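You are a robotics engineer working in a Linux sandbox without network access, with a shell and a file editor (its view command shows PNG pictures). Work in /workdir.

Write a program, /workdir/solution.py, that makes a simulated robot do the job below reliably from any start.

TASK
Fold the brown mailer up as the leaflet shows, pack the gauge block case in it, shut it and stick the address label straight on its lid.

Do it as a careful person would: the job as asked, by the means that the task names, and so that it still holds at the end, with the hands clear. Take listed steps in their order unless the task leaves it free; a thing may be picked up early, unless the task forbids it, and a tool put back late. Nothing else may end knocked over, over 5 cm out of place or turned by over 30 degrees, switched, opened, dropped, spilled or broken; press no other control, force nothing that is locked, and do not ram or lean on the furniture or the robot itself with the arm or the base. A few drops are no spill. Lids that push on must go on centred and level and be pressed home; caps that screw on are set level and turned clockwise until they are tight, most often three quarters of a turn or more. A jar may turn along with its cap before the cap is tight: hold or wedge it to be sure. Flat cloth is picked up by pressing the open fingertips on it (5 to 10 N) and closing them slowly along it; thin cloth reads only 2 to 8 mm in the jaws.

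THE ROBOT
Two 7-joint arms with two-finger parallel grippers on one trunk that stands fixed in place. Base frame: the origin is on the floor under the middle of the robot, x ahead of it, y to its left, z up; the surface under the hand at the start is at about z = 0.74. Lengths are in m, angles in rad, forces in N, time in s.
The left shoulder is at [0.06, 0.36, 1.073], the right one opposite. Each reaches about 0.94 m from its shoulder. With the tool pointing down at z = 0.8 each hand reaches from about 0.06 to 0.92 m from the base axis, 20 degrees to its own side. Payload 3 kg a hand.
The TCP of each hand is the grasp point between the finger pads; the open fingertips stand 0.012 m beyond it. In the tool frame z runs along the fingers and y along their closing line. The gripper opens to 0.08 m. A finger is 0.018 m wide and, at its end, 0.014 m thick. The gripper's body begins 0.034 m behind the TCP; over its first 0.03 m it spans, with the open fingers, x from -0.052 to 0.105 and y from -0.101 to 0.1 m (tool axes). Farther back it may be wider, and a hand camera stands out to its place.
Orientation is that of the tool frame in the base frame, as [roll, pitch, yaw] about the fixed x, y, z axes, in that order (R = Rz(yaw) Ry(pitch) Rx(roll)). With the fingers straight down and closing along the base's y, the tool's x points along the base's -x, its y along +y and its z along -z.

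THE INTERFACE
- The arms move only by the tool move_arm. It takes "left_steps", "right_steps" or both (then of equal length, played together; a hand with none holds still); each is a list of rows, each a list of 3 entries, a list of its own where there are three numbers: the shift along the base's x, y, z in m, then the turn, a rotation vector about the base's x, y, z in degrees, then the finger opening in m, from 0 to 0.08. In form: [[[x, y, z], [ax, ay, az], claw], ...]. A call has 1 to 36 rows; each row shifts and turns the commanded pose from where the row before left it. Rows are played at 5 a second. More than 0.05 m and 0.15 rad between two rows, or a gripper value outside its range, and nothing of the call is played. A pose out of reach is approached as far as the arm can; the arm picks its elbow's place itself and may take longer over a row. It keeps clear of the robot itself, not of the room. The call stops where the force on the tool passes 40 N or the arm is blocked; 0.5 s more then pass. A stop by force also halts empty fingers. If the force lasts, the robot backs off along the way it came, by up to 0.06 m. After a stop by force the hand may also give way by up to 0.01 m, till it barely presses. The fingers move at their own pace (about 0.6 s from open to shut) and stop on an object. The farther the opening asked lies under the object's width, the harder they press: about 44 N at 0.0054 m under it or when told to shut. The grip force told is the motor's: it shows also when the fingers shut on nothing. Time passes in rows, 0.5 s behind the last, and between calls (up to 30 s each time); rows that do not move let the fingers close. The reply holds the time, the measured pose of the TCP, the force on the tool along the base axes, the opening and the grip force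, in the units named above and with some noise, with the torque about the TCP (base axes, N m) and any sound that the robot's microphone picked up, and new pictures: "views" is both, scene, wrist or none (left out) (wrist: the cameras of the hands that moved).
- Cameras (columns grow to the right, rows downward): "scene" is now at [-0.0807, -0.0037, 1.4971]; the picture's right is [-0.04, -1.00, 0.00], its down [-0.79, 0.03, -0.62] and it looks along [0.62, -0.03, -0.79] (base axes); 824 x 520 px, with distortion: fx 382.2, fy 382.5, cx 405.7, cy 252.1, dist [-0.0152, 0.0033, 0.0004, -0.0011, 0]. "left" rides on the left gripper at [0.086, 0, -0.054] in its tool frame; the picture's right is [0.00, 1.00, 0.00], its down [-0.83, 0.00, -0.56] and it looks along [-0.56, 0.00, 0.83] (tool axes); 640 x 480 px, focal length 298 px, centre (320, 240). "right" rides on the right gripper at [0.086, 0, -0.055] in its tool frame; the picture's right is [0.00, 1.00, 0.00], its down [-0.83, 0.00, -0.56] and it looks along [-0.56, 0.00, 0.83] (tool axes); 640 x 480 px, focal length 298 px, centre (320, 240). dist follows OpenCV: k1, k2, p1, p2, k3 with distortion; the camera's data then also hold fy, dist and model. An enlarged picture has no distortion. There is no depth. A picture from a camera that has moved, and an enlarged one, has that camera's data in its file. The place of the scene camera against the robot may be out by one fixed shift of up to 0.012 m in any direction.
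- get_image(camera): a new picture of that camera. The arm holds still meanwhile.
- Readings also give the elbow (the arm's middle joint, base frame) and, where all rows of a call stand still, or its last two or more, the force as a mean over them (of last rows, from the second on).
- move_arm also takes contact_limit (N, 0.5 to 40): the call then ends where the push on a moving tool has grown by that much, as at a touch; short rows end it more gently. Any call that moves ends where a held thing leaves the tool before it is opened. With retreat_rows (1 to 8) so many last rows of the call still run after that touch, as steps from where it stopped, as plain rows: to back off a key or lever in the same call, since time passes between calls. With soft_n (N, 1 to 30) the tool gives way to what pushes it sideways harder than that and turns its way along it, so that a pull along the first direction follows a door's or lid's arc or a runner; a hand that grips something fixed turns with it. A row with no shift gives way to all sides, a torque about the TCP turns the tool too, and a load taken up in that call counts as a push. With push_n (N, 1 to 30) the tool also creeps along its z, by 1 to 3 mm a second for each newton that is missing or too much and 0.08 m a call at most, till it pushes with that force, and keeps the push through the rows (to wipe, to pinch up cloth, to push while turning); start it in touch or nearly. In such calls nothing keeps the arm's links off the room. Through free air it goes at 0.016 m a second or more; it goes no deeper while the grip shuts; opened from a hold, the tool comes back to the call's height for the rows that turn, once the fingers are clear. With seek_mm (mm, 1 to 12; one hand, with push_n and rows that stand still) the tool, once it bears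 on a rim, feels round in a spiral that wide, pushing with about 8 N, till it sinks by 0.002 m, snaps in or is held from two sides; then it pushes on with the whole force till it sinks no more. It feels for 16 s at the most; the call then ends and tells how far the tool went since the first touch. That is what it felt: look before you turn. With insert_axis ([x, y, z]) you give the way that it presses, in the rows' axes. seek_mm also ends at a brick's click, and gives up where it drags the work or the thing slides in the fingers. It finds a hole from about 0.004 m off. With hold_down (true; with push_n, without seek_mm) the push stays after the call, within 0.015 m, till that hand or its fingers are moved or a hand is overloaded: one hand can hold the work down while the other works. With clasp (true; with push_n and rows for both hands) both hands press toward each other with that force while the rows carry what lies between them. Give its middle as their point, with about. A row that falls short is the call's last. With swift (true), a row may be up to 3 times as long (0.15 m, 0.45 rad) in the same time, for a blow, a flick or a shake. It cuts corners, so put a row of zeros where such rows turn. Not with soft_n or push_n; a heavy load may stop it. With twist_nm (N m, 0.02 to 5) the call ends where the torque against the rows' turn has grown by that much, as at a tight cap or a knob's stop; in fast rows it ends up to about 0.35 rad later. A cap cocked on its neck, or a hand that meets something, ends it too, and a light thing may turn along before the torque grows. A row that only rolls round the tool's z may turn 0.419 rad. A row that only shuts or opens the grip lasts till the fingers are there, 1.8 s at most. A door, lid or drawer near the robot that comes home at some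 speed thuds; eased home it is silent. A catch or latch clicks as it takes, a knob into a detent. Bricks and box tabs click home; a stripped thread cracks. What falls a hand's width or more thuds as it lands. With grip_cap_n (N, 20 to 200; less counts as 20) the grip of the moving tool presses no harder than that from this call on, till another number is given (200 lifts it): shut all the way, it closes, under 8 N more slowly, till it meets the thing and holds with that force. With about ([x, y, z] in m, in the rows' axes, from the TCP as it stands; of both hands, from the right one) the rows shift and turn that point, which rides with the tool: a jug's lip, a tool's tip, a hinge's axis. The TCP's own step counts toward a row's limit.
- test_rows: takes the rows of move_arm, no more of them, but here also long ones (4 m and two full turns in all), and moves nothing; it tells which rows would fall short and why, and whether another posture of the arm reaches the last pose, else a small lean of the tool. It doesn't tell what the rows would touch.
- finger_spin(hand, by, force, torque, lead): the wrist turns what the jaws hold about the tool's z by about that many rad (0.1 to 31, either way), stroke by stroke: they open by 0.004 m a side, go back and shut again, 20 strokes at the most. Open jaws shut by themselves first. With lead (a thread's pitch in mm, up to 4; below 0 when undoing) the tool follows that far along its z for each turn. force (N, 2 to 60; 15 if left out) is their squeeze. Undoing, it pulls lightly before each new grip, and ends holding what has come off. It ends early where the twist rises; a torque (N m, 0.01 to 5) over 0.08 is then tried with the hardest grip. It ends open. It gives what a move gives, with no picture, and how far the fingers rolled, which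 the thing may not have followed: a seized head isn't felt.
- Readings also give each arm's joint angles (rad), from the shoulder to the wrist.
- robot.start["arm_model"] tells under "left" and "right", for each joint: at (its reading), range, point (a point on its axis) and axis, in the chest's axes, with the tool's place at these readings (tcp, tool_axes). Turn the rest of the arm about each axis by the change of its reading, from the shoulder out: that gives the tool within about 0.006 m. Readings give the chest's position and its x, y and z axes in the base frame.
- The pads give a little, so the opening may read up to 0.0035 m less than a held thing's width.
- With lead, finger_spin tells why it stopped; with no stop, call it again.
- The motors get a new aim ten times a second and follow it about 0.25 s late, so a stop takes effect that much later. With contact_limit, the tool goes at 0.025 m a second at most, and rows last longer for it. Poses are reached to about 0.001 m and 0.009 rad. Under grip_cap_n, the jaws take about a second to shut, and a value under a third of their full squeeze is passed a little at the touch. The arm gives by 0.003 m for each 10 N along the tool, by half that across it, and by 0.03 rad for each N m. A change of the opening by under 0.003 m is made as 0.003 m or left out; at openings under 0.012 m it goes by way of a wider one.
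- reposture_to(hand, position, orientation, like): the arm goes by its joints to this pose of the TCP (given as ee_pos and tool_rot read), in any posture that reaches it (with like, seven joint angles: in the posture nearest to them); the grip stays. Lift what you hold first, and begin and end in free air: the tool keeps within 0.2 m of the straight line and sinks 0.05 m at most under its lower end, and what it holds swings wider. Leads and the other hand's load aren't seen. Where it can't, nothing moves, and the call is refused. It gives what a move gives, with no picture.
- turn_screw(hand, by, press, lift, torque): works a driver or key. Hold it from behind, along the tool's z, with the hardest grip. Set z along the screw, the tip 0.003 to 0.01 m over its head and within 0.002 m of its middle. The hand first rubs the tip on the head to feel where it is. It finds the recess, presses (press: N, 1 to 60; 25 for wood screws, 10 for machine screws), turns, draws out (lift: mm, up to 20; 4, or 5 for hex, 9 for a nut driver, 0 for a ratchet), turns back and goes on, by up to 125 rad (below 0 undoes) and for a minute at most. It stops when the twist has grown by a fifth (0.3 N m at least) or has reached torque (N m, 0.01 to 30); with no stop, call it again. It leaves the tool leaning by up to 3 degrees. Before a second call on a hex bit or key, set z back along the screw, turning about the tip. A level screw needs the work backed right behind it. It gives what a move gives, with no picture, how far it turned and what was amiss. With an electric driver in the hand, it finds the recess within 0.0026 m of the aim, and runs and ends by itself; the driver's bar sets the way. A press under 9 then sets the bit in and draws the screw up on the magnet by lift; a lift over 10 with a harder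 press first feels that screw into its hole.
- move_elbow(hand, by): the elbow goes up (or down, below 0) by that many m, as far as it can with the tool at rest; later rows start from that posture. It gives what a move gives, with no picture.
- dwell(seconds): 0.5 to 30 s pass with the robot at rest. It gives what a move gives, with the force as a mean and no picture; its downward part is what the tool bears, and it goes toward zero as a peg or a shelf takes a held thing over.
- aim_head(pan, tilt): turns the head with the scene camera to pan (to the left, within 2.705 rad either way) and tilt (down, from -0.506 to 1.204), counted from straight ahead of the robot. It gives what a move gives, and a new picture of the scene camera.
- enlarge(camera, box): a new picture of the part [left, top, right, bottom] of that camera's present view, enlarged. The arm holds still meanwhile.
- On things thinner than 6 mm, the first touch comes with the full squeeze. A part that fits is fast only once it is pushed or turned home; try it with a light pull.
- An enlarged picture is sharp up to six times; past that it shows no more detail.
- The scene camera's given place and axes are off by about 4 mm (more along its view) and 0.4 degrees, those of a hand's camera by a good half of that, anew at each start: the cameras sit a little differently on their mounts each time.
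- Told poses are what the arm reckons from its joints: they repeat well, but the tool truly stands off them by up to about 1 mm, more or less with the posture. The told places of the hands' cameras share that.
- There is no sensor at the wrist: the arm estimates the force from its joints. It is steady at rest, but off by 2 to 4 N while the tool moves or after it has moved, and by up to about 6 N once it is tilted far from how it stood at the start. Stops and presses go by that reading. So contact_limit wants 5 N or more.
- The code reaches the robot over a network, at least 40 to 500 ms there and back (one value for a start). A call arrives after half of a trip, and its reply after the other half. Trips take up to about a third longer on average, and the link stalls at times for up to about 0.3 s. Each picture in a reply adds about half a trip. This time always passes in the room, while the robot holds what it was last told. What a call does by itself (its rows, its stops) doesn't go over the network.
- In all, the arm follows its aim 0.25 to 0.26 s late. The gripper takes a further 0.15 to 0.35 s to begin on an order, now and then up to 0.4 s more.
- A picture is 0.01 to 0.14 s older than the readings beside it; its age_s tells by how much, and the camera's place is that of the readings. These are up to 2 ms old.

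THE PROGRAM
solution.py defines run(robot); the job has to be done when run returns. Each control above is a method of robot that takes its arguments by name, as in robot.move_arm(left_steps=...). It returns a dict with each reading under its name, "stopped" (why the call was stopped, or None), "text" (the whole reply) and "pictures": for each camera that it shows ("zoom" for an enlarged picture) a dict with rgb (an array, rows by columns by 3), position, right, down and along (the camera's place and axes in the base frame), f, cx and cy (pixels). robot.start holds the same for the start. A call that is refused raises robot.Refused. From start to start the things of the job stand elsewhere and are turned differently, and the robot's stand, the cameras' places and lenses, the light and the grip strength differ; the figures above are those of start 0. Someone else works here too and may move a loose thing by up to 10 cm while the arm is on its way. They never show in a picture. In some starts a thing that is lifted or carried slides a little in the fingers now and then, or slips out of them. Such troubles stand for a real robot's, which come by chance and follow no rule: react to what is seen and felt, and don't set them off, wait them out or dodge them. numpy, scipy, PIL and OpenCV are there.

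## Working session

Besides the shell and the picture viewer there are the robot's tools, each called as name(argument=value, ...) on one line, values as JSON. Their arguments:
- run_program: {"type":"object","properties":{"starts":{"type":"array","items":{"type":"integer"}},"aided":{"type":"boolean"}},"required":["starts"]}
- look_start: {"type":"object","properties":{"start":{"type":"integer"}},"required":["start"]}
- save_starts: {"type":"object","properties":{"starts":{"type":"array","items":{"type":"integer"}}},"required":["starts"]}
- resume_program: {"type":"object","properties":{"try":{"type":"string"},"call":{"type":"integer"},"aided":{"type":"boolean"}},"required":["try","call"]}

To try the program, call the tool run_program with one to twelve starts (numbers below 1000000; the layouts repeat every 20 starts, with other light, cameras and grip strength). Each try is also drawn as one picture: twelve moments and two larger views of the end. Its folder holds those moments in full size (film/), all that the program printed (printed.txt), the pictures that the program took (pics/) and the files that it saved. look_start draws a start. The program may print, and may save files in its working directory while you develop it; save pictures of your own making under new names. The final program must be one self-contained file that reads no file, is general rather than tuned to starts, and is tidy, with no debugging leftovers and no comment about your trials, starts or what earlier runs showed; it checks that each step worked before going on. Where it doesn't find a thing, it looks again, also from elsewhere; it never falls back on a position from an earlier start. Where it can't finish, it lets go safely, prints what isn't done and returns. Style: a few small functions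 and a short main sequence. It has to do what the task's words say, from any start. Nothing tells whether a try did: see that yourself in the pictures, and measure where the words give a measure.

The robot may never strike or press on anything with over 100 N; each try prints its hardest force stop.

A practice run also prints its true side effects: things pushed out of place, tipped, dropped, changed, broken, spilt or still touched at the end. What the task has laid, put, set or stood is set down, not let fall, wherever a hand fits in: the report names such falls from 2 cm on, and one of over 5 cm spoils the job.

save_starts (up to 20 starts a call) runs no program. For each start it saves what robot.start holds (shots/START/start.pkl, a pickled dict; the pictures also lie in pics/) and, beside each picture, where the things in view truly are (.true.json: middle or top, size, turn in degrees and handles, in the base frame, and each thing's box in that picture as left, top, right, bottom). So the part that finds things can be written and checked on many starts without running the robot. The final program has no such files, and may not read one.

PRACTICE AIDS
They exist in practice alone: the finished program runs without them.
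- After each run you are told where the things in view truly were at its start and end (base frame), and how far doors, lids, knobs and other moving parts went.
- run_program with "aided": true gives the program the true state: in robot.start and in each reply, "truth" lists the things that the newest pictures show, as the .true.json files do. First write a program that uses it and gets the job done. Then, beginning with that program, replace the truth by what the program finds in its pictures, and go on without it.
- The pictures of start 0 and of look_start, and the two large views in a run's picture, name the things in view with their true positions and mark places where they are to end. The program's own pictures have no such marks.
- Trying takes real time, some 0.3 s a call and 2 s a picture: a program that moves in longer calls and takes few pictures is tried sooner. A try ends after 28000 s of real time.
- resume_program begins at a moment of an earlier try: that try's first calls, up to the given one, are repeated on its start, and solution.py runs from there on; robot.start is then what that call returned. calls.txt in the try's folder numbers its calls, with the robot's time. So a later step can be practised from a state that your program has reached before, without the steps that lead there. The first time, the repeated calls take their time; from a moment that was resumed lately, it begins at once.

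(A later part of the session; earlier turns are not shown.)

```bash
cd /workdir && cat src/60_pack.py src/70_main.py
```

```text
# ---------------------------------------------------------------- packing and labelling

CASE_GRIP, CARRYING_HEIGHT = tip_at((35, 0, 1), tool(0, 0, 20.5)), 128
LABEL_SPOT = np.array([19, -4, 0])
SLANTED = Rotation.from_euler("xyz", (34.6, -18.3, -11.5), degrees=True)


def carrying(middle, R=Rotation.identity(), opening=0):
    """The hand with the gripped case's middle at this point."""
    return Pose(np.array(middle) + R.apply(CASE_GRIP.p), R * CASE_GRIP.R, opening)


INTO_TRAY = [carrying(spot, SLANTED) for spot in ((0, -62, 125), (0, -10, 105), (-1, 3, 60), (-2, 4, 44))]


def case_grip(job, case):
    """The right hand's best way from gripping the case by one end to the front of the tray, and its merit.

    The way leads round the lid; only if that is hard does it lead over it.
    """
    (x, y, _), best = job.box.local(case.origin), (None, -np.inf)
    for corners, height in (([(np.clip(x, -220, 220), min(y, front), 0) for front in (-110, -160)], CARRYING_HEIGHT), ([(0, -105, 0)], 240)):
        options = []
        for half_turn, corner in product((0, 180), corners):
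            yaws = np.interp([0, 0.8, 1], [0, 1], (np.array([case.yaw + half_turn, job.box.yaw]) + 290) % 360 - 290)
            first, corner, last = np.c_[[case.origin[:2], *job.box.point([corner, (0, -130, 0)])[:, :2]], yaws]
            way = [Frame(*place).pose(carrying((0, 0, height))) for place in np.linspace(first, corner, 5)]
            way += [Frame(*place).pose(carrying((0, 0, z)))
                    for *place, z in np.linspace([*corner, height], [*last, CARRYING_HEIGHT], 4)[1:]]
            options.append((job.hands[RIGHT], [Frame(*first).pose(carrying((0, 0, 12), opening=80)), *way]))
        best = max(best, handiest(options, round_case(job))[1:], key=lambda pick: pick[1])
        if best[1] > 0.45:
            break
    return best


def round_case(job):
    return job.room.clearance(job.loose()[1:] + list(map(job.box.point, job.mailer().slabs)))


def case_drags(job, clearance):
    """Straight ways across the table, shortest first, that end where the hand fits round the case."""
    shifts = grid(sweep(-280, 280, 35), sweep(-280, 280, 35), sweep(-60, 60, 30))
    shifts = shifts[np.argsort(np.linalg.norm(shifts, axis=1))][1:]
    ways = job.case.place + sweep(0, 1, 0.125)[:, None] * shifts[:, None]
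    gaps, hand = clearance(underside([CASE]), ways), underside(hand_parts([carrying((0, 0, 12), opening=80)]))
    passable = (gaps >= np.minimum(gaps[:, :1], 15) - 2).all(1) & (job.room.footing(ways[:, -1]) > 70)
    return ways[passable & (np.maximum(*[clearance(hand, ways[:, -1] + [0, 0, yaw]) for yaw in (0, 180)]) > 14)]


def free_case(job, wanted):
    """Drags the case by its top to where gripping it has at least this merit; tells whether there is such a place."""
    clearance, hand, best = round_case(job), job.hands[RIGHT], None
    for way in thinned(case_drags(job, clearance), 70):
        _, merit = case_grip(job, Frame(*way[-1]))
        if merit > wanted:
            _, path, ease = handiest([(hand, [Frame(*place).pose(tip_at((0, 0, 24), tool(camera), opening)) for place in way])
                                      for camera, opening in ((90, 80), (270, 80), (0, 24), (180, 24))], clearance)
            if ease + 0.15 > wanted:
                wanted, best = min(merit, ease + 0.15) + 0.05, path
        if wanted > 0.7:
            break
    if best:
        hand.prepare(Frame(), best)
        hand.descend(best[0].backed(60))
        job.recognise(GAUGE_CASE, job.case, hand)
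        hand.press(best[0], 11)
        hand.go(*[pose.moved(z=hand.here.p[2] - pose.p[2]) for pose in best[1:]], step=5)
        hand.rise()
    return bool(best)


def grip_slide(view, hand):
    """How far the case has slid along itself in the fingers, beyond the error of measuring; it is then hidden in the view."""
    pose, ends = hand.measured(), block(51, 23, -67.5, 67.5)[..., [2, 0, 1]] + [0, 0, 12]

    def predict(slide):
        corners = turn("y", slide[2]).apply(np.r_[CASE, ends].reshape(-1, 3) - [35, 0, 12]) + [35 + slide[0], slide[3], slide[1]]
        return [list(view.project(pose.p + (pose.R * CASE_GRIP.R.inv()).apply(corners - CASE_GRIP.p)).reshape(2, 4, 2, 2))]

    slide, share = match([view], predict, np.zeros(4), [6, 3, 5, 1], (30, 14, 6), lambda view: view.light - 1.5 * view.warm)
    if share < 0.35 or np.abs(slide / [14, 8, 9, 5]).max() > 1:
        raise Trouble("the case has slid in the fingers")
    view.hidden = np.maximum(view.hidden, cv2.dilate(view.cover(predict(slide)[0]), np.ones((15, 15))))
    return slide[0] - np.clip(slide[0], -5, 1)


def case_on_edge(job):
    """Finds a case that may have fallen; if it stands on its edge, gives its frame, with its plate facing -y."""
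    hand = job.hands[RIGHT]
    job.stand_back()
    rough, _ = search([job.view("scene")], CASE_ON_EDGE.marks, ANYWHERE, np.arange(0, 180, 10))
    zoom = job.zoom(Frame(*rough).origin, 170)
    hand.prepare(Frame(*rough), [Pose(np.array([0, 40, HOVER]), tool(90), 80)])
    view, places = job.view(hand.name), rough[:2] + grid(*[sweep(-72, 72, 6)] * 2)
    lying, standing = (seek(thing, [view, zoom], places) for thing in (GAUGE_CASE, CASE_ON_EDGE))
    job.case = max(lying, standing, key=lambda fit: fit[1] * fit[2])[0]
    if np.linalg.norm(job.case.origin - job.box.origin) < 75:
        raise Trouble("the case lies askew in the mailer")
    if job.case is standing[0]:
        near = np.sign(job.case.local(view.eye)[1])
        middle, ends = (sample(view.light, view.project(job.case.point(grid(xs, [12 * near], [20, 26, 32])))).mean()
                        for xs in (sweep(-26, 26, 4), (-54, 54)))
        plate_side = near if middle > ends + 0.3 else -near
        return Frame(*job.case.place + [0, 0, 180 * (plate_side > 0)])


def tip_over(job, case):
    """Takes the standing case by its top and leans it over until it lies down with its plate up."""
    grips = [tip_at((x, 0, 34), tool(camera), 56) for x, camera in product((0, -35, 35), (0, 180))]
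    hand, path, _ = handiest([(job.hands[RIGHT], [case.pose(rocked(grip, a, (0, 12, 0))) for a in sweep(0, 33, 3)])
                              for grip in grips], round_case(job))
    hand.prepare(Frame(), path)
    hand.reach(path[0])
    hand.jaws(0, 3)
    hand.go(*[pose.moved(z=1).opened(0) for pose in path])
    hand.jaws(56, 4, yielding=True)
    hand.go(hand.here.backed(60), step=5)


def take_case(job):
    """Gets the right hand round the case; gives the way from there to the front of the tray."""
    hand = job.hands[RIGHT]
    for drags in range(4):
        job.case = job.locate(GAUGE_CASE)
        path, merit = case_grip(job, job.case)
        if merit > 0.55 or drags == 3 or not free_case(job, max(merit + 0.12, 0.25)):
            break
    if merit < 0.2:
        raise Trouble("there is no room to grip the case")
    hand.prepare(Frame(), path + [job.box.pose(pose) for pose in INTO_TRAY])
    hand.descend(path[0].backed(60))
    job.recognise(GAUGE_CASE, job.case, hand)
    hand.reach(path[0])
    return path


def pack_case(job):
    """Lowers the case slantwise, so that the hand fits in beside the lid, and lets go once it is on the floor."""
    right, standing = job.hands[RIGHT], job.lifted and case_on_edge(job)
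    make_room(job, [(right, [carrying((0, -130, CARRYING_HEIGHT)), *INTO_TRAY]), *closing_paths(job)],
              [job.case.point(block(330, 220, 0, 200)), *round_feeder(job)])
    if standing:
        tip_over(job, standing)
    path = take_case(job)
    right.jaws(0, 3)
    if not 45 < right.measured().opening < 56:
        raise Trouble("the case is not between the fingers")
    job.lifted = True
    try:
        right.go(path[1], step=15)
        grip_slide(job.view(right.name), right)
        right.go(*path[2:], job.box.pose(INTO_TRAY[0]), step=20)
        view = job.view(right.name)
        along = grip_slide(view, right)
        job.confirm(view)
        inward = [job.box.pose(pose.moved(x=-along)) for pose in INTO_TRAY]
        right.go(*inward[:2], step=20)
        right.go(inward[2], step=5)
        right.go(inward[3], step=2)
    except Trouble:
        put_back(job, path)
        raise
    right.jaws(58, 4)
    right.go(inward[1].opened(58), job.box.pose(carrying((0, -100, 160), SLANTED, 58)), step=10)


def put_back(job, path):
    """Sets the case down where it came from, if the right hand still has it."""
    hand = job.hands[RIGHT]
    if 45 < hand.measured().opening < 56:
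        way = [*map(job.box.pose, INTO_TRAY[1::-1]), *path[:0:-1]]
        nearest = np.argmin([np.linalg.norm(pose.p - hand.aim.p) for pose in way])
        hand.go(*[pose.moved(z=25) for pose in way[nearest:]], step=20)
        hand.go(path[0].opened(0).moved(z=30), step=10)
        hand.go(path[0].opened(0).moved(z=1), step=3, contact_limit=15)


def case_in_tray(job):
    """Where the case lies on the mailer's floor; None if it is not there."""
    with suppress(Trouble):
        case = find_near(PACKED_CASE, [job.zoom(job.box.point([0, 0, 30]), 120)], job.box.place)
        if np.all(np.abs(job.box.local(case.point(CASE))[..., :2]) < [88, 60]):
            return Frame(*job.box.local(case.origin)[:2])


def off_centre(case):
    """How far to the right the case lies where the lid's wings come down."""
    return case.point([0, -26, 0])[0]


def case_centred(job):
    case = case_in_tray(job)
    return case and abs(off_centre(case)) < 5.5


def centre_case(job):
    """Makes way for the lid's wings: one finger draws the case toward the other, which is outside a side wall."""
    case, hand = case_in_tray(job), job.hands[RIGHT]
    if not case or abs(off_centre(case)) < 4.5:
        return
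    y, side = case.origin[1], -np.sign(off_centre(case))

    def astride(wall, opening):
        return holding(side * (wall - opening / 2), y - 4, tool(270, 270, 33), opening, CARD + 24)

    job.prepare({hand: [astride(93, 80).backed(90), astride(93, 80)]})
    hand.reach(astride(93, 80).backed(8))
    hand.go(astride(89.5, 80).moved(z=4), step=1)
    hand.press(astride(89.5, 80), 15)
    for opening in sweep(80, 80 - 0.8 * abs(off_centre(case)), 4)[1:]:
        hand.go(*[hand.here.moved(x=side * (hand.aim.opening - opening) / 2).opened(opening)] * 3)
    hand.go(hand.here.moved(z=8), step=2)
    hand.jaws(80)
    hand.go(hand.here.backed(90), step=15)


def on_label(y, z, pitch, camera_side, opening=0, edge=0):
    """The fingertips (or a spot edge mm above them) over the label's middle line, pointing along it and down by pitch."""
    return tip_at((0, y, z), tool(mirror(camera_side, 0), 270, 90 - pitch), opening, (0, -camera_side * edge))


def round_feeder(job):
    """The room that a hand needs at the label."""
    parts = hand_parts([job.label.pose(on_label(y, 75, 46, LEFT)) for y in (-60, -28)])
    return [part for part in parts if part[:, 2].min() < 65]


def taking(side, pitch):
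    """From high above to the label's free end, and up again with it."""
    way = ((-58, 115, 30), (-58, 83, 30), (-28, 75, 30), (-28, 90, 0), (-34, 135, 0))
    return [on_label(20, 252, 46, side, 30), *[on_label(y, z, pitch, side, w) for y, z, w in way], on_label(20, 252, 46, side)]


def laying(side):
    """The ways to roll the label onto the lid, to bring the upper finger down on it, and to peel the lower one off."""
    lower = ((-11, 135), (-11, 106), (-11, 99), (-18, 84), (-22, 73), (-23, 66))
    return ([on_label(y, z, 48, side) for y, z in lower],
            [on_label(-23 - 0.25 * w, 66 + 0.07 * w, 48 + 1.3 * w, side, w, -w / 2) for w in sweep(4, 44, 2.5)],
            [on_label(22, LID_TOP - 5.5, 105, side, w, w / 2 + FINGER_THICKNESS) for w in sweep(44, 80, 4)])


def label_spot(job):
    return Frame(*job.box.point(LABEL_SPOT)[:2], job.box.yaw)


def label_grip(job):
    """The handiest hand for taking and laying the label, the side of its camera and its pitch at the feeder."""
    clearance, picks = job.room.clearance([]), []
    for hand, side, pitch in product(job.hands.values(), HANDS, (46, 54)):
        merit = min(handiness(hand, list(map(frame.pose, path)), clearance)
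                    for frame, path in ((job.label, taking(side, pitch)), (label_spot(job), sum(laying(side), []))))
        picks.append((min(merit, 0.7) - pitch / 80, hand, side, pitch))
    return max(picks, key=lambda pick: pick[0])[1:]


def take_label(job, hand, take):
    """Pinches the label's free end and peels the rest off the feeder."""
    hand.prepare(job.label, take)
    hand.go(take[1])
    job.recognise(WAITING_LABEL, job.label, hand)
    hand.go(take[2], step=15)
    hand.go(take[3], step=5)
    hand.jaws(12, 3)
    hand.jaws(0, 3)
    hand.laden = True
    hand.go(*take[4:6], step=4)
    hand.go(take[6], step=20)


def lay_label(job, hand, side):
    """Lays the label's far end on the lid and lowers the rest; one finger then holds it down while the other peels off."""
    other, (lower, spread, peel) = job.hands[-hand.side], laying(side)
    other.park()
    hand.prepare(label_spot(job), [*lower, peel[-1]])
    job.watch(other)
    hand.go(lower[0], step=15)
    job.confirm(job.view(other.name))
    hand.go(lower[1], step=15)
    hand.go(*lower[2:], step=3)
    hand.laden = False
    hand.go(*spread, spread[-1], yielding=True)
    hand.go(peel[0], step=1.5, yielding=True)
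    hand.go(*peel, peel[-1], peel[-1].moved(y=-2, z=12), yielding=True)


def stick_label(job):
    if not any(hand.laden for hand in job.hands.values()):
        job.label = job.locate(WAITING_LABEL, job.label.place[:2] + grid(*[sweep(-132, 132, 12)] * 2))
        hand, side, pitch = label_grip(job)
        take_label(job, hand, taking(side, pitch))
        job.lay_label = partial(lay_label, job, hand, side)
    job.lay_label()


def label_on_lid(job):
    """Where the label lies on the lid; None if it is not there."""
    with suppress(Trouble):
        return find_near(STUCK_LABEL, [job.zoom(job.box.point([0, 0, LID_TOP]), 110)], label_spot(job).place)


def label_straight(job):
    label = label_on_lid(job)
    return label and abs(label.yaw - job.box.yaw) < 6 and np.all(np.abs(job.box.local(label.point(LABEL))[..., :2]) < [80, 56])


def press_label(job):
    hand, middle = job.hands[RIGHT], job.box.local((label_on_lid(job) or label_spot(job)).origin)
    dabs = [tip_at((x, y, LID_TOP - 4 - 0.05 * (52.5 - y)), tool(0)) for x, y in middle[:2] + grid([-19, 0, 19], [27, 9, -9, -27])]
    job.prepare({hand: dabs})
    hand.descend(dabs[0].moved(z=16))
    hand.go(*[dab.moved(z=z) for dab in dabs for z in (15, 9, 4, 0, 0, 0, 15)], step=15)


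# ---------------------------------------------------------------- the job

Step = namedtuple("Step", "words action folds slack check", defaults=({}, 0, lambda job: True))
STEPS = [
    Step("raise the front wall", raise_front, {"front": 46}, 20),
    Step("crease the front wall", crease_front, {"front": 89, "left front ear": -22, "right front ear": -22}, 12),
    Step("raise the back wall", crack_back, {"floor": 0, "back": 19}, 6),
    Step("crease the back wall", crease_back, {"floor": 0, "back": 88, "left back ear": -15, "right back ear": -15}, 12),
    *[Step(f"fold the {HANDS[side]} {name} ear", partial(fold_ear, side=side, end=end), {f"{HANDS[side]} {name} ear": 89}, 15)
      for side in (RIGHT, LEFT) for name, end in (("back", 1), ("front", -1))],
    *[Step(f"roll the {name} wall", partial(roll_side, side=side), {f"{name} wall": 90, f"{name} rim": 88, f"{name} liner": 91}, 10,
           lambda job, side=side: job.clicked[side] >= 2) for side, name in HANDS.items()],
    *[Step(f"fold the {HANDS[side]} wing", partial(fold_wing, side=side), {f"{HANDS[side]} wing": 91}, 10) for side in (RIGHT, LEFT)],
    Step("pack the case", pack_case, check=case_in_tray),
    Step("centre the case", centre_case, check=case_centred),
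    Step("fold the tuck flap", fold_tuck, {"lid": 0, "tuck": 63}, 12),
    Step("shut the lid", shut_lid, {"lid": 90, "tuck": 84}, 12, lambda job: job.folds["lid"] > 84),
    Step("stick the label on", stick_label, check=label_on_lid),
    Step("press the label down", press_label, {"lid": 90}, 6, label_straight),
]


def withdraw(job):
    """Lets go of the card and takes the hands away, the one that was at work first."""
    for hand in sorted(job.hands.values(), key=lambda hand: hand is not job.link.mover) * 2:
        with suppress(Trouble):
            if hand.aim.p[2] < HOVER - 5:
                hand.go(hand.here.moved(z=3), step=2, yielding=True)
                hand.jaws(0 if hand.laden else max(hand.aim.opening, 60), 3, yielding=True, grip_cap_n=200)
                hand.go(hand.here.backed(50), step=10, yielding=True)
            hand.park()


def went_through(job, words, action):
    """Whether the action ran to its end; if not, the hands are taken away."""
    try:
        action(job)
        return True
    except Trouble as trouble:
        print(f"Trying to {words}: {trouble}")
        if isinstance(trouble, OutOfReach):
            job.shunned.append(job.box.place)
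        withdraw(job)
        return False


def attempt(job, step):
    """Does a step and looks whether it worked; if not, does it again."""
    job.shunned.clear()
    for _ in range(5):
        went_through(job, step.words, step.action)
        if not any(went_through(job, "find the mailer", partial(Job.look, expected=step.folds)) for _ in range(2)):
            raise Trouble("the mailer is not to be seen")
        if all(job.folds[name] > angle - step.slack for name, angle in step.folds.items() if angle > 0) and step.check(job):
            return
    raise Trouble(f"every try to {step.words} failed")


def get_ready(job):
    for pan, tilt in ((0, 0.88), (0.12, 0.82), (-0.12, 0.82), (0, 0.94)):
        with suppress(Trouble):
            return job.survey(pan, tilt)
    raise Trouble("the mailer, the case and the label are not all to be seen")


def run(robot):
    job, remaining = Job(robot), list(STEPS)
    try:
        get_ready(job)
        while remaining:
            attempt(job, remaining[0])
            remaining.pop(0)
        print("The mailer is folded, packed, shut and labelled.")
    except Trouble as trouble:
        print(f"Stopping, because {trouble}. Not done: {', '.join(step.words for step in remaining)}.")
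    withdraw(job)
```

```bash
cd /workdir && cat src/45_job.py src/20_arms.py
```

```text
# ---------------------------------------------------------------- keeping track of things

ANYWHERE = grid(sweep(220, 900, 12), sweep(-500, 450, 12))
Thing = namedtuple("Thing", "name slabs marks contrast")
GAUGE_CASE = Thing("gauge block case", [CASE], [
    ("maroon", grid([-58, -46, 46, 58], [-17, 0, 17], [24])),
    ("plate", grid([-26, -13, 0, 13, 26], [-9, 9], [24]))], lambda view: view.light)
PACKED_CASE = GAUGE_CASE._replace(slabs=[CASE + CARD * UP], contrast=lambda view: -view.warm)
CASE_ON_EDGE = GAUGE_CASE._replace(slabs=[block(135, 24, 0, 52)], marks=[
    ("maroon", grid([-62, -50, -13, 13, 50, 62], [-8, 8], [52]))])
WAITING_LABEL = Thing("address label", [LABEL], [
    ("white", grid([-25, 25], [-33, -16, 0, 16, 33], [FEEDER_TOP])),
    ("dark", np.r_[grid([-48, -38, 38, 48], [0, 20, 40], [FEEDER_TOP]), grid([-40, 0, 40], [48, 68, 88], [FEEDER_TOP])])],
    lambda view: -view.light)
STUCK_LABEL = Thing("address label", [LABEL + [0, 0, LID_TOP - FEEDER_TOP]], [
    ("white", grid([-25, 25], [-33, -16, 0, 16, 33], [LID_TOP])),
    ("card", grid([-38, 38], [-30, 0, 30], [LID_TOP]))], lambda view: view.warm)


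def seek(thing, views, places, yaws=np.arange(-180, 180, 7.5)):
    """The thing's likeliest place, and how well its colours (in the first view) and its edges (in all) agree there."""
    place, _ = search(views[:1], thing.marks, places, yaws)
    place, score = search(views[:1], thing.marks, place[:2] + grid(*[sweep(-15, 15, 3)] * 2), place[2] + sweep(-8, 8, 2))
    place, share = match(views, partial(placed, views, thing.slabs), place, [10, 10, 8], (8, 6, 3), thing.contrast)
    return Frame(*place), score, share


def find(thing, views, places=ANYWHERE, *yaws):
    frame, score, share = seek(thing, views, places, *yaws)
    if score < 0.7 or share < 0.3:
        raise Trouble(f"the {thing.name} is not to be seen")
    return frame


def find_near(thing, views, place, reach=24):
    return find(thing, views, place[:2] + grid(*[sweep(-reach, reach, 6)] * 2), place[2] + sweep(-20, 20, 5))


class Job:
    """What is known of the table, the mailer, the case and the label."""

    def __init__(self, robot):
        self.link = Link(robot)
        self.hands = self.link.hands
        self.errors = {camera: np.zeros(6) for camera in ("scene", *HANDS.values())}
        self.folds = dict.fromkeys(PANELS, 0.0)
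        self.box = self.case = self.label = self.room = self.scene = self.lay_label = None
        self.shunned, self.doubted, self.clicked, self.lifted = [], {}, dict.fromkeys(HANDS, 0), False

    def shape(self):
        return mailer_shape(self.folds)

    def mailer(self):
        return Thing("mailer", list(self.shape().values()), card_marks(self.folds), lambda view: view.pale)

    def prepare(self, paths, out=0):
        make_room(self, list(paths.items()))
        self.take_up(paths, out)

    def take_up(self, paths, out=0):
        """Brings these hands over the starts of their paths, and any other hand out of the way."""
        for hand in set(self.hands.values()) - set(paths):
            hand.park()
        for hand, path in paths.items():
            hand.prepare(self.box, path, out)
        hand, path = next(iter(paths.items()))
        self.approach(hand, path[0])

    def approach(self, hand, pose):
        """Brings the hand near this pose and makes sure that the mailer still stands where it stood."""
        hand.descend(pose.raised(min(pose.p[2] + 40, HOVER)))
        self.confirm(self.view(hand.name))

    def confirm(self, view):
        if outline_match(view, map(self.box.point, self.shape().values())) < 0.6:
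            self.doubt("mailer", self.box)

    def recognise(self, thing, frame, hand):
        """Makes sure with this hand's camera that a small thing still stands where it was found."""
        views = [self.view(hand.name)]
        place, share = match(views, partial(placed, views, thing.slabs), frame.place, [3, 3, 2], (10, 6, 3), thing.contrast)
        if share < 0.3 or np.abs((place - frame.place) / [7, 7, 4]).max() > 1:
            self.doubt(thing.name, frame)

    def doubt(self, name, frame):
        """Takes a thing for moved, unless it was doubted at this very place before and found there again."""
        if np.abs(frame.origin - self.doubted.get(name, np.inf)).max() > 3:
            self.doubted[name] = frame.origin
            raise Trouble(f"the {name} seems to have been moved")

    def view(self, camera):
        view = View(camera, self.link.call("get_image", camera=camera)["pictures"][camera], self.errors)
        parts = [part for hand in self.hands.values() for part in hand_parts([hand.measured()])[:2 if hand.name == camera else 6]]
        if camera != "scene":
            ahead = [part for part in parts if ((part - view.eye) @ view.axes[2]).min() > 20]
            view.hidden = cv2.dilate(view.cover(map(view.project, ahead)), np.ones((15, 15)))
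        return view

    def zoom(self, centre, radius):
        """The scene camera's enlarged picture of a ball round this centre."""
        size = np.array(self.scene.light.shape[::-1])
        half = size / size[1] * min(self.scene.picture["f"] * radius / np.linalg.norm(centre - self.scene.eye), size[1] / 2)
        middle = np.clip(self.scene.project(centre), half, size - half)
        reply = self.link.call("enlarge", camera="scene", box=np.r_[middle - half, middle + half].astype(int).tolist())
        return View("scene", reply["pictures"]["zoom"], self.errors)

    def stand_back(self):
        for hand in self.hands.values():
            hand.rise()
        for hand in self.hands.values():
            hand.park()

    def watch(self, hand):
        x, y, _ = self.box.point([0, 30, 0])
        hand.park(np.clip(x, 400, 700), -hand.side * np.clip(200 - hand.side * y, -60, 520))

    def views(self):
        for hand in self.hands.values():
            hand.rise()
        for hand in self.hands.values():
            self.watch(hand)
        return [self.zoom(self.box.point([0, 40, 50]), 220), *map(self.view, HANDS.values())]

    def survey(self, pan, tilt):
        """Finds everything, and measures on the flat blank how the cameras truly sit."""
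        self.stand_back()
        self.link.call("aim_head", pan=pan, tilt=tilt)
        self.scene = self.view("scene")
        self.box = find(self.mailer(), [self.scene])
        middle = self.box.point([0, 50, 0])
        views = [self.zoom(middle, 220)]
        for side, hand in self.hands.items():
            for camera in (180, -90 * side, -10 * side):
                x, y, _ = middle + 90 * heading(camera)
                with suppress(OutOfReach):
                    hand.prepare(Frame(), [Pose(np.array([np.clip(x, 340, 660), side * min(side * y, 120), 320]), tool(camera), 80)])
                    views.append(self.view(hand.name))
            hand.park()
        self.calibrate(views)
        self.case, self.label = self.locate(GAUGE_CASE), self.locate(WAITING_LABEL)
        self.room = Room(self.scene, [*map(self.box.point, self.mailer().slabs), *self.loose()])

    def calibrate(self, views):
        slabs, cameras = self.mailer().slabs, list(self.errors)

        def predict(values):
            errors = dict(zip(cameras, values[3:].reshape(-1, 6)))
            return [[view.project(Frame(*values[:3]).point(s), errors[view.camera]) for s in slabs] for view in views]

        guess = np.r_[self.box.place, np.zeros(18)]
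        spread = np.r_[20, 20, 5, np.repeat([8, 0.4, 2, 0.25, 2, 0.25], 3)]
        values, share = match(views, predict, guess, spread, (24, 12, 6, 3))
        if share < 0.7:
            raise Trouble("the pictures of the blank do not agree")
        self.box = Frame(*values[:3])
        self.errors.update(zip(cameras, values[3:].reshape(-1, 6)))

    def locate(self, thing, places=ANYWHERE):
        """Finds a small thing in an enlarged view of the scene camera, or else with the hands' cameras."""
        self.stand_back()
        self.scene = self.view("scene")
        rough, _ = search([self.scene], thing.marks, places, np.arange(-180, 180, 10))
        with suppress(Trouble):
            return find_near(thing, [self.zoom(np.r_[rough[:2], thing.slabs[0][0, 1, 2]], 170)], rough)
        for x, hand in product((450, 620), self.hands.values()):
            with suppress(Trouble):
                self.stand_back()
                hand.park(x, -330 * hand.side)
                return find(thing, [self.view(hand.name)], places)
        raise Trouble(f"the {thing.name} is not to be seen")

    def follow_case(self):
        """Takes note if the case, while it is not yet packed, is seen at another place."""
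        with suppress(Trouble):
            case = find_near(GAUGE_CASE, [self.zoom(self.case.origin, 200)], self.case.place, 114)
            if np.linalg.norm(case.origin - self.box.origin) > 60:
                self.case = case

    def loose(self):
        return [self.case.point(CASE), self.label.point(FEEDER), self.label.point(LABEL * [1.4, 1.3, 1])]

    def look(self, expected={}):
        """Measures the mailer's place and folds; seeks it all over the table if it is not where it was."""
        for _ in range(4):
            place, folds, share = fit_mailer(self.views(), self.box.place, self.folds, expected)
            if share > 0.55 and np.linalg.norm(place - self.box.place) < 50:
                self.box, self.folds = Frame(*place), folds
                return
            if share < 0.55:
                self.stand_back()
                swing = 180 if self.folds["front"] < 15 else 60
                place, _ = search([self.view("scene")], card_marks(self.folds), ANYWHERE, self.box.yaw + sweep(-swing, swing, 7.5))
            self.box = Frame(*place)
        raise Trouble("the mailer is not to be seen in the shape it should have")


# ---------------------------------------------------------------- moving

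class Link:
    """The robot, its latest readings and its two hands."""

    def __init__(self, robot):
        self.robot, self.state, self.clicks = robot, robot.start, 0
        self.mover = None
        self.hands = {side: Hand(self, side) for side in HANDS}

    def call(self, control, **arguments):
        try:
            self.state = {**self.state, **getattr(self.robot, control)(**arguments)}
        except self.robot.Refused as refusal:
            raise OutOfReach(f"{control} was refused: {refusal}") from None
        self.clicks += sum(line.count("click") for line in self.state["text"].splitlines() if "heard" in line)
        return self.state

    def wait(self, seconds):
        self.call("dwell", seconds=seconds)

    def play(self, paths, step=40, yielding=False, **options):
        """Moves the hands together through their poses, by at most step mm a row.

        With yielding, card that gives way between the fingers does not end the move.
        """
        plans = {hand: hand.plan(poses, step) for hand, poses in paths.items()}
        done, length, self.mover = 0, max(map(len, plans.values())), next(iter(plans))
        while done < length:
            rows = {f"{hand.name}_steps": [hand.row(plan[min(k, len(plan) - 1)]) for k in range(done, length)[:36]]
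                    for hand, plan in plans.items()}
            try:
                reply = self.call("move_arm", **rows, **options)
                for line in reply["text"].splitlines():
                    if "out of reach" in line:
                        raise OutOfReach(line)
                if reply["stopped"]:
                    raise Trouble(reply["stopped"])
                done += 36
            except Trouble as trouble:
                plans = {hand: plans.get(hand, [hand.aim]) for hand in self.hands.values()}
                self.wait(0.5)
                for hand in plans:
                    hand.aim = hand.measured().opened(hand.aim.opening)
                if not (yielding and "left the tool" in str(trouble)):
                    raise
                done += max(int(re.search(r"row (\d+)", str(trouble))[1]) - 1, 1)


class Hand:
    """One arm. Its poses are given in the frame that it was last prepared for."""

    def __init__(self, link, side):
        self.link, self.side, self.name = link, side, HANDS[side]
        self.model = link.robot.start["arm_model"][self.name]
        self.frame, self.aim, self.laden = Frame(), self.measured(), False

    def reading(self, name):
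        return np.array(self.link.state[f"{self.name}_{name}"])

    def measured(self):
        return Pose(to_mm(self.reading("ee_pos")), Rotation.from_euler("xyz", self.reading("tool_rot")),
                    1000 * float(self.reading("gripper_width")))

    def force(self):
        return self.frame.R.inv().apply(self.reading("contact_force"))

    @property
    def here(self):
        return Pose(self.frame.local(self.aim.p), self.frame.R.inv() * self.aim.R)

    def plan(self, poses, step):
        """The way through these poses in the base frame, one pose a row."""
        plan = [self.aim]
        for pose in poses:
            opening = min(plan[-1].opening if pose.opening is None else pose.opening, 80)
            plan += between(plan[-1], self.frame.pose(pose.opened(opening)), step, 0.12)
        return plan[1:]

    def row(self, pose):
        last, self.aim = self.aim, pose
        return [((pose.p - last.p) / 1000).tolist(), (pose.R * last.R.inv()).as_rotvec(degrees=True).tolist(),
                float(pose.opening) / 1000]

    def go(self, *poses, step=40, **options):
        self.link.play({self: poses}, step, **options)

    def jaws(self, opening, rows=2, **options):
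        self.go(*[self.here.opened(opening)] * rows, **options)

    def chain(self, angles):
        """For each set of joint angles: TCP and elbow (m, base frame), tool axes and Jacobian."""
        matrix, shift = np.tile(np.eye(3), (len(angles), 1, 1)), np.tile(self.link.state["chest position"], (len(angles), 1))
        joints, axes = [], []
        for angle, point, axis in zip((angles - self.model["at"]).T, self.model["point"], self.model["axis"]):
            joints.append(matrix @ point + shift)
            axes.append(matrix @ axis)
            cross, angle = np.cross(np.eye(3), axis), angle[:, None, None]
            matrix = matrix @ (np.eye(3) + np.sin(angle) * cross + (1 - np.cos(angle)) * (cross @ cross))
            shift = joints[-1] - matrix @ point
        tcp, joints, axes = matrix @ self.model["tcp"] + shift, np.stack(joints, 1), np.stack(axes, 1)
        jacobian = np.concatenate([np.cross(axes, tcp[:, None] - joints), axes], 2).transpose(0, 2, 1)
        return tcp, joints[:, 3], matrix @ np.transpose(self.model["tool_axes"]), jacobian

    def steer(self, angles, turns, origins, pose, damping=1e-5):
        """One step toward the pose in each frame, as the arm would take it, and how easy it is there (1 is ample)."""
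        tcp, elbow, axes, jacobian = self.chain(angles)
        shift, wanted = (turns @ pose.p + origins) / 1000 + TABLE_TOP - tcp, turns @ pose.R.as_matrix()
        miss = np.c_[shift, np.cross(axes, wanted, axis=1).sum(2) / 2]
        inverse = np.linalg.inv(jacobian @ jacobian.transpose(0, 2, 1) + damping * np.eye(6))
        change = (jacobian.transpose(0, 2, 1) @ (inverse @ miss[..., None]))[..., 0]
        low, high = np.transpose(self.model["range"])
        ease = np.min([np.minimum(angles - low, high - angles).min(1) / 0.3, np.trace(inverse, axis1=1, axis2=2) ** -0.5 / 0.06,
                       (-self.side * elbow[:, 1] - 0.2) / 0.15, (elbow[:, 2] - 1.0) / 0.1, (2.95 - angles[:, 3]) / 0.3,
                       2 - np.linalg.norm(shift, axis=1) / 0.01 - np.linalg.norm(wanted - axes, axis=(1, 2)) / 0.08], axis=0)
        return angles + change / np.maximum(1, np.abs(change).max(1, keepdims=True) / 0.3), ease

    def postures(self, places, path, fineness=2):
        """For the path at each place: the joint angles from which it is followed most easily, and that ease."""
        seeds = np.array([[-0.2 - 1.2 * out, 0.3 + 1.2 * out, 0.4 + 1.2 * out, 2.4, wrist, 1, spin]
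                          for out in sweep(0, 1, 0.125) for spin in (-2.8, -1.5, 0, 1.4)
                          for wrist in (-1.5 * out, -2.6, 2.5)[:3 if len(places) == 1 else 1]])
        spots, angles = np.repeat(places, len(seeds), 0), np.tile(seeds, (len(places), 1))
        frames = Rotation.from_rotvec(np.outer(np.radians(spots[:, 2]), UP)).as_matrix(), spots * [1, 1, 0]
        for damping in [1e-3] * 15 + [1e-5] * 5:
            angles, ease = self.steer(angles, *frames, path[0], damping)
        first = angles
        for start, end in zip(path, path[1:]):
            for pose in between(start, end, 50 / fineness, 0.2 / fineness):
                angles, now = self.steer(self.steer(angles, *frames, pose)[0], *frames, pose)
                ease = np.minimum(ease, now)
        merit = np.minimum(ease, 1.2) - 0.01 * np.abs(first - self.reading("joint angles")).sum(1)
        best = merit.reshape(len(places), -1).argmax(1) + len(seeds) * np.arange(len(places))
        return first[best], ease[best]

    def prepare(self, frame, path, out=0):
        """Brings the hand high over the path's start (and out to its side), ready to follow the path."""
        self.rise()
        self.frame = frame
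        hover = path[0].raised(HOVER).moved(x=self.side * out)
        angles, _ = self.postures([frame.place], [hover, path[0].raised(HOVER), *path])
        self.jaws(path[0].opening, 1)
        goal = frame.pose(hover)
        self.link.call("reposture_to", hand=self.name, position=(goal.p / 1000 + TABLE_TOP).tolist(),
                       orientation=goal.R.as_euler("xyz").tolist(), like=angles[0].tolist())
        self.aim = self.measured().opened(path[0].opening)

    def park(self, x=400, y=None):
        """Goes up and out to the hand's own side, the camera looking back inward."""
        outward, spot = -90 * self.side, np.array([x, -480 * self.side if y is None else y, 300])
        self.prepare(Frame(), [Pose(spot, tool(outward, outward, 20), 0 if self.laden else 80)])

    def rise(self):
        """Goes straight up; at the limits of its reach the hand gives way toward an easier place."""
        easy = self.frame.local([480, -300 * self.side, HOVER])
        for share in (0, 0.15, 0.4):
            if self.aim.p[2] < HOVER - 5:
                with suppress(OutOfReach):
                    top = self.here.raised(HOVER)
                    self.go(top.moved(*share * (easy - top.p)), step=30)

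    def descend(self, pose):
        self.go(pose.raised(self.here.p[2]), pose)

    def reach(self, pose):
        """Comes down and then in along the fingers."""
        self.descend(pose.backed(60))
        self.go(pose, step=15)

    def press(self, pose, force, drag=(0, 0)):
        """Holds down what the fingertips just touch in this pose, pulling it sideways with drag (N)."""
        self.descend(pose.moved(z=4))
        self.go(pose.moved(z=2), step=1)
        free = self.force()
        self.go(pose.moved(z=-3), step=1)
        for _ in range(4):
            excess = self.force() - free - [-drag[0], -drag[1], force]
            if abs(excess[2]) < 2:
                return
            self.go(self.here.moved(*np.clip(0.28 * excess, -4, 4)), step=1)
        if excess[2] < -force / 2:
            raise Trouble("there is nothing under the fingers")

    def feel_table(self, pose):
        """By how much the table lies above the fingertips in this pose; -2 beyond its edge."""
        self.descend(pose.moved(z=5))
        self.go(pose.moved(z=3), step=1)
        free = self.force()
        self.go(pose.moved(z=-3), step=0.7)
        return self.measured().p[2] - pose.p[2] if (self.force() - free)[2] > 3 else -2

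    def pinch(self, pose, sink):
        """Takes an upright piece of card and leans on it a little."""
        self.reach(pose)
        self.jaws(0)
        if not 0.5 < self.measured().opening < 8:
            raise Trouble("the card is not between the fingers")
        self.go(self.here.moved(z=-sink), step=1)

    def let_go(self, sink):
        self.go(self.here.moved(z=sink))
        self.jaws(30)
        self.go(self.here.backed(60), step=15)
```

```bash
cd /workdir && ls dev | tr '\n' ' ' && ls -d runs/106* && ls runs/106_start220 && cat runs/106_start220/printed.txt && sed -n 236,275p runs/106_start220/calls.txt | cut -c1-260
```

```text
arm.py b.sh bad.sh blank.png blank_raw.png e1.py e10.py e11.py e2.py e3.py e4.py e5.py e6.py e7.py e8.py e9.py ed.py ends.py ev1.py f1.out f1.py f10.py f11.py f12.py f2.out f2.py f3.py f4.py f5.py f6.py f7.out f7.py f8.py f9.py fake.out fake.py final_104.py final_106.py g1.py g2.py gap.py gap2.py geo.py hand.py lab.py lab2.py layouts.py list.py list2.py lk.py log.sh m.png m0.png m1.png m2.py m3.py map.py mk.sh mont.py old_lib.py old_steps.py overlay.py packed.py packopt.py packopt2.py rect.py seq.sh show.py src_079 src_084 src_087 src_089 src_090 src_094 src_103 src_104 st.py state.py tmp.py v1.py v10.py v11.py v12.py v13.py v14.py v15.py v16.py v2.py v20.py v21.py v22.py v23.py v24.py v25.py v26.py v3.py v4.py v5.py v6.py v7.py v8.py v9.py vv.py why.py runs/106_start212
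runs/106_start213
runs/106_start214
runs/106_start215
runs/106_start216
runs/106_start217
runs/106_start218
runs/106_start219
runs/106_start220
runs/106_start221
runs/106_start227
runs/106_start228
calls.txt
film
film.png
pics
printed.txt
solution.py
Trying to roll the right wall: stopped in row 8 (right hand): the force on the tool passed its limit at 42 N (the readings are from after the stop) (hand on the other arm); the commanded pose is now the measured one
Trying to pack the case: the case has slid in the fingers
The mailer is folded, packed, shut and labelled.
236 412.2 s reposture_to
237 414.3 s move_arm
238 414.4 s get_image
239 415.5 s move_arm
240 416.6 s move_arm
241 418.2 s move_arm
242 419.6 s move_arm
243 420.8 s move_arm
244 421.6 s move_arm
245 423.6 s move_arm
246 425.0 s move_arm
247 431.8 s move_arm
248 438.4 s dwell
249 441.0 s move_arm
250 442.4 s move_arm
251 444.8 s move_arm
252 446.6 s move_arm
253 447.8 s move_arm
254 449.6 s reposture_to
255 450.5 s move_arm
256 452.3 s reposture_to
257 452.4 s enlarge
258 452.6 s get_image
259 452.9 s get_image
260 456.0 s enlarge
261 459.2 s move_arm
262 463.0 s reposture_to
263 464.5 s move_arm
264 466.9 s reposture_to
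265 468.7 s move_arm
266 468.8 s get_image
267 469.9 s move_arm
268 471.3 s move_arm
269 472.7 s move_arm
270 473.5 s move_arm
271 476.6 s move_arm
272 477.8 s move_arm
273 478.6 s move_arm
274 480.0 s move_arm
275 481.4 s move_arm
```

```bash
cd /workdir && cat src/00_head.py src/10_model.py && cat dev/fake.py | head -80
```

```text
"""Folds the brown mailer, packs the gauge block case in it, shuts it and labels it.

Lengths are in mm, heights count from the table top and angles are in degrees. Hand paths are
given in the frame of the thing worked on. The mailer's frame sits in the middle of its floor,
with x to its right (side +1) and y toward its lid.
"""
import re
from collections import namedtuple
from contextlib import suppress
from functools import partial
from itertools import islice, product

import cv2
import numpy as np
from scipy import ndimage
from scipy.optimize import least_squares
from scipy.spatial.transform import Rotation

TABLE_TOP = np.array([0, 0, 0.74])
LEFT, RIGHT = -1, 1
HANDS = {LEFT: "left", RIGHT: "right"}
UP = np.array([0.0, 0.0, 1.0])
FINGERTIP, FINGER_WIDTH, FINGER_THICKNESS = 12, 18, 13.8
HOVER = 260


class Trouble(Exception):
    """A step did not go as planned."""


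class OutOfReach(Trouble):
    """An arm cannot take a pose."""


# ---------------------------------------------------------------- geometry

def to_mm(position):
    return (np.array(position) - TABLE_TOP) * 1000


def turn(axis, angle):
    return Rotation.from_euler(axis, angle, degrees=True)


def heading(angle):
    return np.array([np.cos(np.radians(angle)), np.sin(np.radians(angle)), 0 * angle])


def sweep(start, stop, step):
    """Values from start to stop, both included, at most step apart."""
    return np.linspace(start, stop, int(np.ceil(abs(stop - start) / step)) + 1)


def grid(*axes):
    return np.stack(np.meshgrid(*axes, indexing="ij"), -1).reshape(-1, len(axes)).astype(float)


class Pose(namedtuple("Pose", "p R opening", defaults=(None,))):
    """A hand's TCP, orientation and opening (None leaves the opening as it is)."""

    def moved(self, x=0, y=0, z=0):
        return self._replace(p=self.p + [x, y, z])

    def backed(self, distance):
        return self._replace(p=self.p - self.R.apply([0, 0, distance]))

    def raised(self, height):
        return self.moved(z=max(0, height - self.p[2]))

    def opened(self, opening):
        return self._replace(opening=opening)


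def between(start, end, step, swing):
    """Poses after start up to end, at most step mm and swing rad apart."""
    spin = (end.R * start.R.inv()).as_rotvec()
    count = max(np.linalg.norm(end.p - start.p) / step, np.linalg.norm(spin) / swing)
    return [Pose(start.p + share * (end.p - start.p), Rotation.from_rotvec(share * spin) * start.R, end.opening)
            for share in sweep(0, 1, 1 / max(count - 1e-3, 1))[1:]]


class Frame:
    """Where a thing stands on the table; its place is (x, y, yaw)."""

    def __init__(self, x=0.0, y=0.0, yaw=0.0):
        self.place, self.origin, self.yaw, self.R = np.array([x, y, yaw], float), np.array([x, y, 0.0]), yaw, turn("z", yaw)

    def point(self, p):
        return np.asarray(p, float) @ self.R.as_matrix().T + self.origin

    def local(self, p):
        return (np.asarray(p, float) - self.origin) @ self.R.as_matrix()

    def pose(self, pose):
        return Pose(self.point(pose.p), self.R * pose.R, pose.opening)


def tool(camera, toward=0, lean=0):
    """Fingers down, the hand's camera out along one heading, the hand leaning toward another."""
    return Rotation.from_rotvec(np.radians(lean) * heading(toward + 90)) * turn("z", camera) * turn("x", 180)


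def mirror(side, angle):
    """A heading given for the right side, as it is on this side."""
    return angle if side == RIGHT else 180 - angle


def tip_at(point, R, opening=0, offset=(0, 0)):
    """The pose with the fingertips' middle, or a spot offset from it in tool axes, at this point."""
    return Pose(np.array(point, float) - R.apply([*offset, FINGERTIP]), R, opening)


def standoff(normal, R, half=FINGER_THICKNESS / 2, depth=0):
    """How far from a surface the middle of a fingertip is when its corner, or its side depth mm up, touches."""
    m = R.inv().apply(normal)
    return FINGER_WIDTH / 2 * abs(m[0]) + half * abs(m[1]) + max(0, depth * m[2])


def against(point, normal, R, opening=0, finger=0, depth=0):
    """The pose in which the fingertips (or finger -1 or 1 alone) lie against a surface at this point."""
    gap = standoff(normal, R, FINGER_THICKNESS / 2 if finger else FINGER_THICKNESS + opening / 2, depth)
    return tip_at(point + gap * normal, R, opening, (0, finger * (opening + FINGER_THICKNESS) / 2))


# ---------------------------------------------------------------- shapes

CARD = 2.8
Panel = namedtuple("Panel", "parent hinge axis outline")


def both_sides(half):
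    return half + [(-x, y) for x, y in half[::-1]]


def both_ends(half):
    return half + [(x, -y) for x, y in half[::-1]]


def mailer_panels():
    """The blank's panels, each hinged on an earlier one; a fold of 0 is flat, 90 is square.

    The floor's own angle tells how far the mailer has rocked back onto its lid.
    """
    panels = {
        "floor": Panel(None, (0, 52.5), (-1, 0), both_sides([(87, -52.5), (87, 52.5)])),
        "front": Panel("floor", (0, -52.5), (-1, 0), both_sides([(12, -101.6), (86, -101.6), (86, -52.5)])),
        "back": Panel("floor", (0, 52.5), (1, 0), both_sides([(86, 52.5), (86, 102.4)])),
        "lid": Panel("back", (0, 101.3), (1, 0), both_sides([(78, 101.3), (78, 204.7)])),
        "tuck": Panel("lid", (0, 203.3), (1, 0), both_sides(
            [(73, 203.3), (73, 226), (70.2, 236.6), (62.4, 244.6), (51.5, 247.4)])),
    }
    ear = [(85, 55.6), (130, 55.6), (134.3, 59.6), (134.3, 84), (109, 98.8), (85, 100.2)]
    for side, name in HANDS.items():
        for part, parent, hinge, outline in (
                ("back ear", "back", 85, ear),
                ("front ear", "front", 85, [(x, -y) for x, y in ear]),
                ("wall", "floor", 88, both_ends([(88, 54.3), (138.7, 54.3)])),
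                ("rim", f"{name} wall", 137.3, both_ends([(137.3, 50.5), (144, 50.5)])),
                ("liner", f"{name} rim", 144, both_ends([(144, 50.3), (192.4, 47.2)])),
                ("wing", "lid", 77, [(77, 104.7), (84, 106), (91, 110), (98, 116), (105, 124.5), (111.5, 135),
                                     (118, 148), (118, 183.8), (77, 197.8)])):
            panels[f"{name} {part}"] = Panel(parent, (side * hinge, 0), (0, -side), [(side * x, y) for x, y in outline])
    return panels


PANELS = mailer_panels()


def slab(outline, bottom, top):
    """Corners of a flat piece: [corner, face, xyz]."""
    return np.array([[(x, y, bottom), (x, y, top)] for x, y in outline], float)


def block(length, width, bottom, top):
    return slab(both_sides([(length / 2, -width / 2), (length / 2, width / 2)]), bottom, top)


def panel_poses(folds):
    """Each panel's turn and shift out of the flat blank, with the creases folded by these angles."""
    bends = Rotation.from_rotvec([np.radians(folds.get(name, 0)) * np.array([*panel.axis, 0]) for name, panel in PANELS.items()])
    poses = {}
    for (name, panel), bend in zip(PANELS.items(), bends.as_matrix()):
        hinge = np.array([*panel.hinge, CARD / 2])
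        matrix, shift = poses.get(panel.parent, (np.eye(3), np.zeros(3)))
        poses[name] = matrix @ bend, matrix @ (hinge - bend @ hinge) + shift
    return poses


def mailer_shape(folds):
    return {name: slab(PANELS[name].outline, 0, CARD) @ matrix.T + shift for name, (matrix, shift) in panel_poses(folds).items()}


def blank_map():
    """For each square mm of the flat blank (counted from -256), its panel's number from 1 on."""
    chart = np.zeros((512, 512), np.uint8)
    for number, panel in enumerate(PANELS.values(), 1):
        cv2.fillPoly(chart, [np.int32(np.round(panel.outline))[:, ::-1] + 256], number)
    return chart


def blank_edges():
    """Spots 5 mm apart along the blank's cut edges and rims, and the index of the panel of each."""
    spots = []
    for index, (name, panel) in enumerate(PANELS.items()):
        corners = np.array(panel.outline)
        hinges = [other for other in PANELS.values() if other.parent == name or other is panel]
        for start, end in zip(corners, np.roll(corners, -1, 0)):
            for spot in np.linspace(start, end, int(np.linalg.norm(end - start) / 5) + 1, endpoint=False):
                if min(abs((spot - other.hinge) @ other.axis[::-1]) for other in hinges) > 2:
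                    spots.append((*spot, CARD / 2, index))
    return np.array(spots)[:, :3], np.int32(spots)[:, 3]


BLANK_MAP, (EDGE_SPOTS, EDGE_PANELS) = blank_map(), blank_edges()
CASE = block(135, 52, 0, 24)
LID_TOP, FEEDER_TOP = 52.6, 75
FEEDER = block(120, 118, 0, FEEDER_TOP) + [0, 43, 0]
LABEL = block(60, 80, FEEDER_TOP, FEEDER_TOP + 0.3)


def hand_hulls(opening):
    """Convex parts of a gripper with its camera and wrist, in the tool frame."""
    reach = opening / 2
    fingers = [np.r_[grid([-9, 9], [s * reach, s * (reach + 14)], [12]),
                     grid([-10, 10], [s * (reach + 10), s * (reach + 26)], [-34])] for s in HANDS]
    body = np.r_[grid([-15, 15], [-92, 92], [-34]), grid([-24, 24], [-101, 101], [-48, -100])]
    camera = np.array([(x, y, z) for x, z in ((76, -62), (94, -49), (112, -73), (94, -86), (30, -100)) for y in (-20, 20)])
    return fingers + [body, camera, grid([-52, 30], [-18, 18], [-45, -90]), grid([-45, 45], [-45, 45], [-105, -260])]


"""Kinematic stand-in for the robot, to catch programming errors and check sites offline."""
import sys,os,pickle,time; sys.path.insert(0,'/workdir/dev'); os.chdir('/tmp')
from layouts import truth
import glob
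for f in sorted(glob.glob('/workdir/src/*.py')): exec(open(f).read().replace('    return places[best] if','    DEV["merits"]=np.round([now,merits[best]],2).tolist()\n    if merits[best]<.5: log("   tight",DEV["step"],*DEV["merits"])\n    return places[best] if'))
exec(open('/workdir/dev/overlay.py').read()); log=builtins.print; DEV['save']=False; DEV['sites']=1
class Fake:
    class Refused(Exception): pass
    def __init__(s,n): s.start=pickle.load(open(f'/workdir/shots/{n}/start.pkl','rb')); s.st=dict(s.start,text='',clock=0); s.rows=0
    def move_arm(s,**a):
        for h in('left','right'):
            for d,r,w in a.get(h+'_steps',[]):
                assert np.linalg.norm(d)<.05 and np.linalg.norm(np.radians(r))<.15 and 0<=w<=.08,(d,r,w)
                s.st[h+'_ee_pos']=np.add(s.st[h+'_ee_pos'],d); s.st[h+'_tool_rot']=(Rotation.from_rotvec(r,degrees=True)*Rotation.from_euler('xyz',s.st[h+'_tool_rot'])).as_euler('xyz')
                s.st[h+'_gripper_width']=max(w,.05 if DEV.get('step')=='pack case' and h=='right' else .002); s.rows+=1
        return s.st
    def reposture_to(s,hand,position,orientation,like): s.st.update({hand+'_ee_pos':position,hand+'_tool_rot':orientation,hand+'_joint angles':like}); return s.st
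    def dwell(s,seconds): return s.st
Hand.press=lambda self,pose,*a:self.descend(pose)
Job.look=lambda self,expected={}:(self.folds.update(expected),self.stand_back())
case_in_tray=lambda j:Frame(7*(-1)**j.link.robot.rows,0); Job.follow_case=lambda *a:0; label_on_lid=lambda j:None; grip_slide=lambda *a:0; Job.recognise=lambda *a:0; find_near=lambda t,v,p,r=0:Frame(*p); STEPS[:]=[s._replace(check=lambda j:True) for s in STEPS]; Job.extra=lambda *a:0; Job.view=lambda *a:0; Job.confirm=lambda *a:0
Hand.feel_table=lambda s,p:(s.descend(p),0)[1]
Job.locate=lambda self,thing,*a:self.case if thing is GAUGE_CASE else self.label
_fc=free_case
def free_case(job,w):
    P=[]; _p=Hand.prepare; Hand.prepare=lambda s,f,path,out=0:(P.extend(path),_p(s,f,path)); t=time.time(); r=_fc(job,w); Hand.prepare=_p
    if not r: return r
    d=P[-1].p-P[0].p; a=(P[-1].R*P[0].R.inv()).as_rotvec(degrees=True)[2]; log('   drag',d,round(a),'w',P[0].opening,'ease %.2f'%DEV['ease'],'cpu %.0f'%(time.time()-t)); job.case=Frame(*job.case.origin[:2]+d[:2],job.case.yaw+a); return r
def setup(n):
    T=truth(n); job=Job(Fake(n)); fr=lambda k:np.array([T[k]['centre'][0]*1e3,T[k]['centre'][1]*1e3,T[k]['yaw']])
    job.box,job.case,job.label=[Frame(*fr(k)) for k in('brown mailer','gauge block case','address label')]
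    V=[View(c,job.link.state['pictures'][c],job.errors) for c in job.errors]; _cal(job,V)
    for f in sorted(glob.glob('/workdir/runs/0[89]*/look01.pkl'))[::-1]:
        if int(f.split('start')[1].split('/')[0])%20==n%20 and os.path.exists(f.replace('look01','look05')):
            d=pickle.load(open(f,'rb'))
            if d['tag']!='calibrate': continue
            c,p,_=d['views'][0]; job.errors.update(pickle.load(open(f.replace('look01','look05'),'rb'))['errors']); V=[View(c,{**p,'rgb':cv2.imdecode(p['rgb'],1)},job.errors)]; break
    else: builtins.print('no survey for',n)
    job.room=Room(V[0],[*map(job.box.point,job.mailer().slabs),*job.loose()]); return job
if __name__=='__main__':
    for n in map(int,sys.argv[1:]):
        t0=time.time(); job=setup(n); print('=====',n,'edge',job.room.edge,place(job.box))
        steps(job,STEPS)
        log('rows',job.link.robot.rows,'cpu',time.time()-t0)
```

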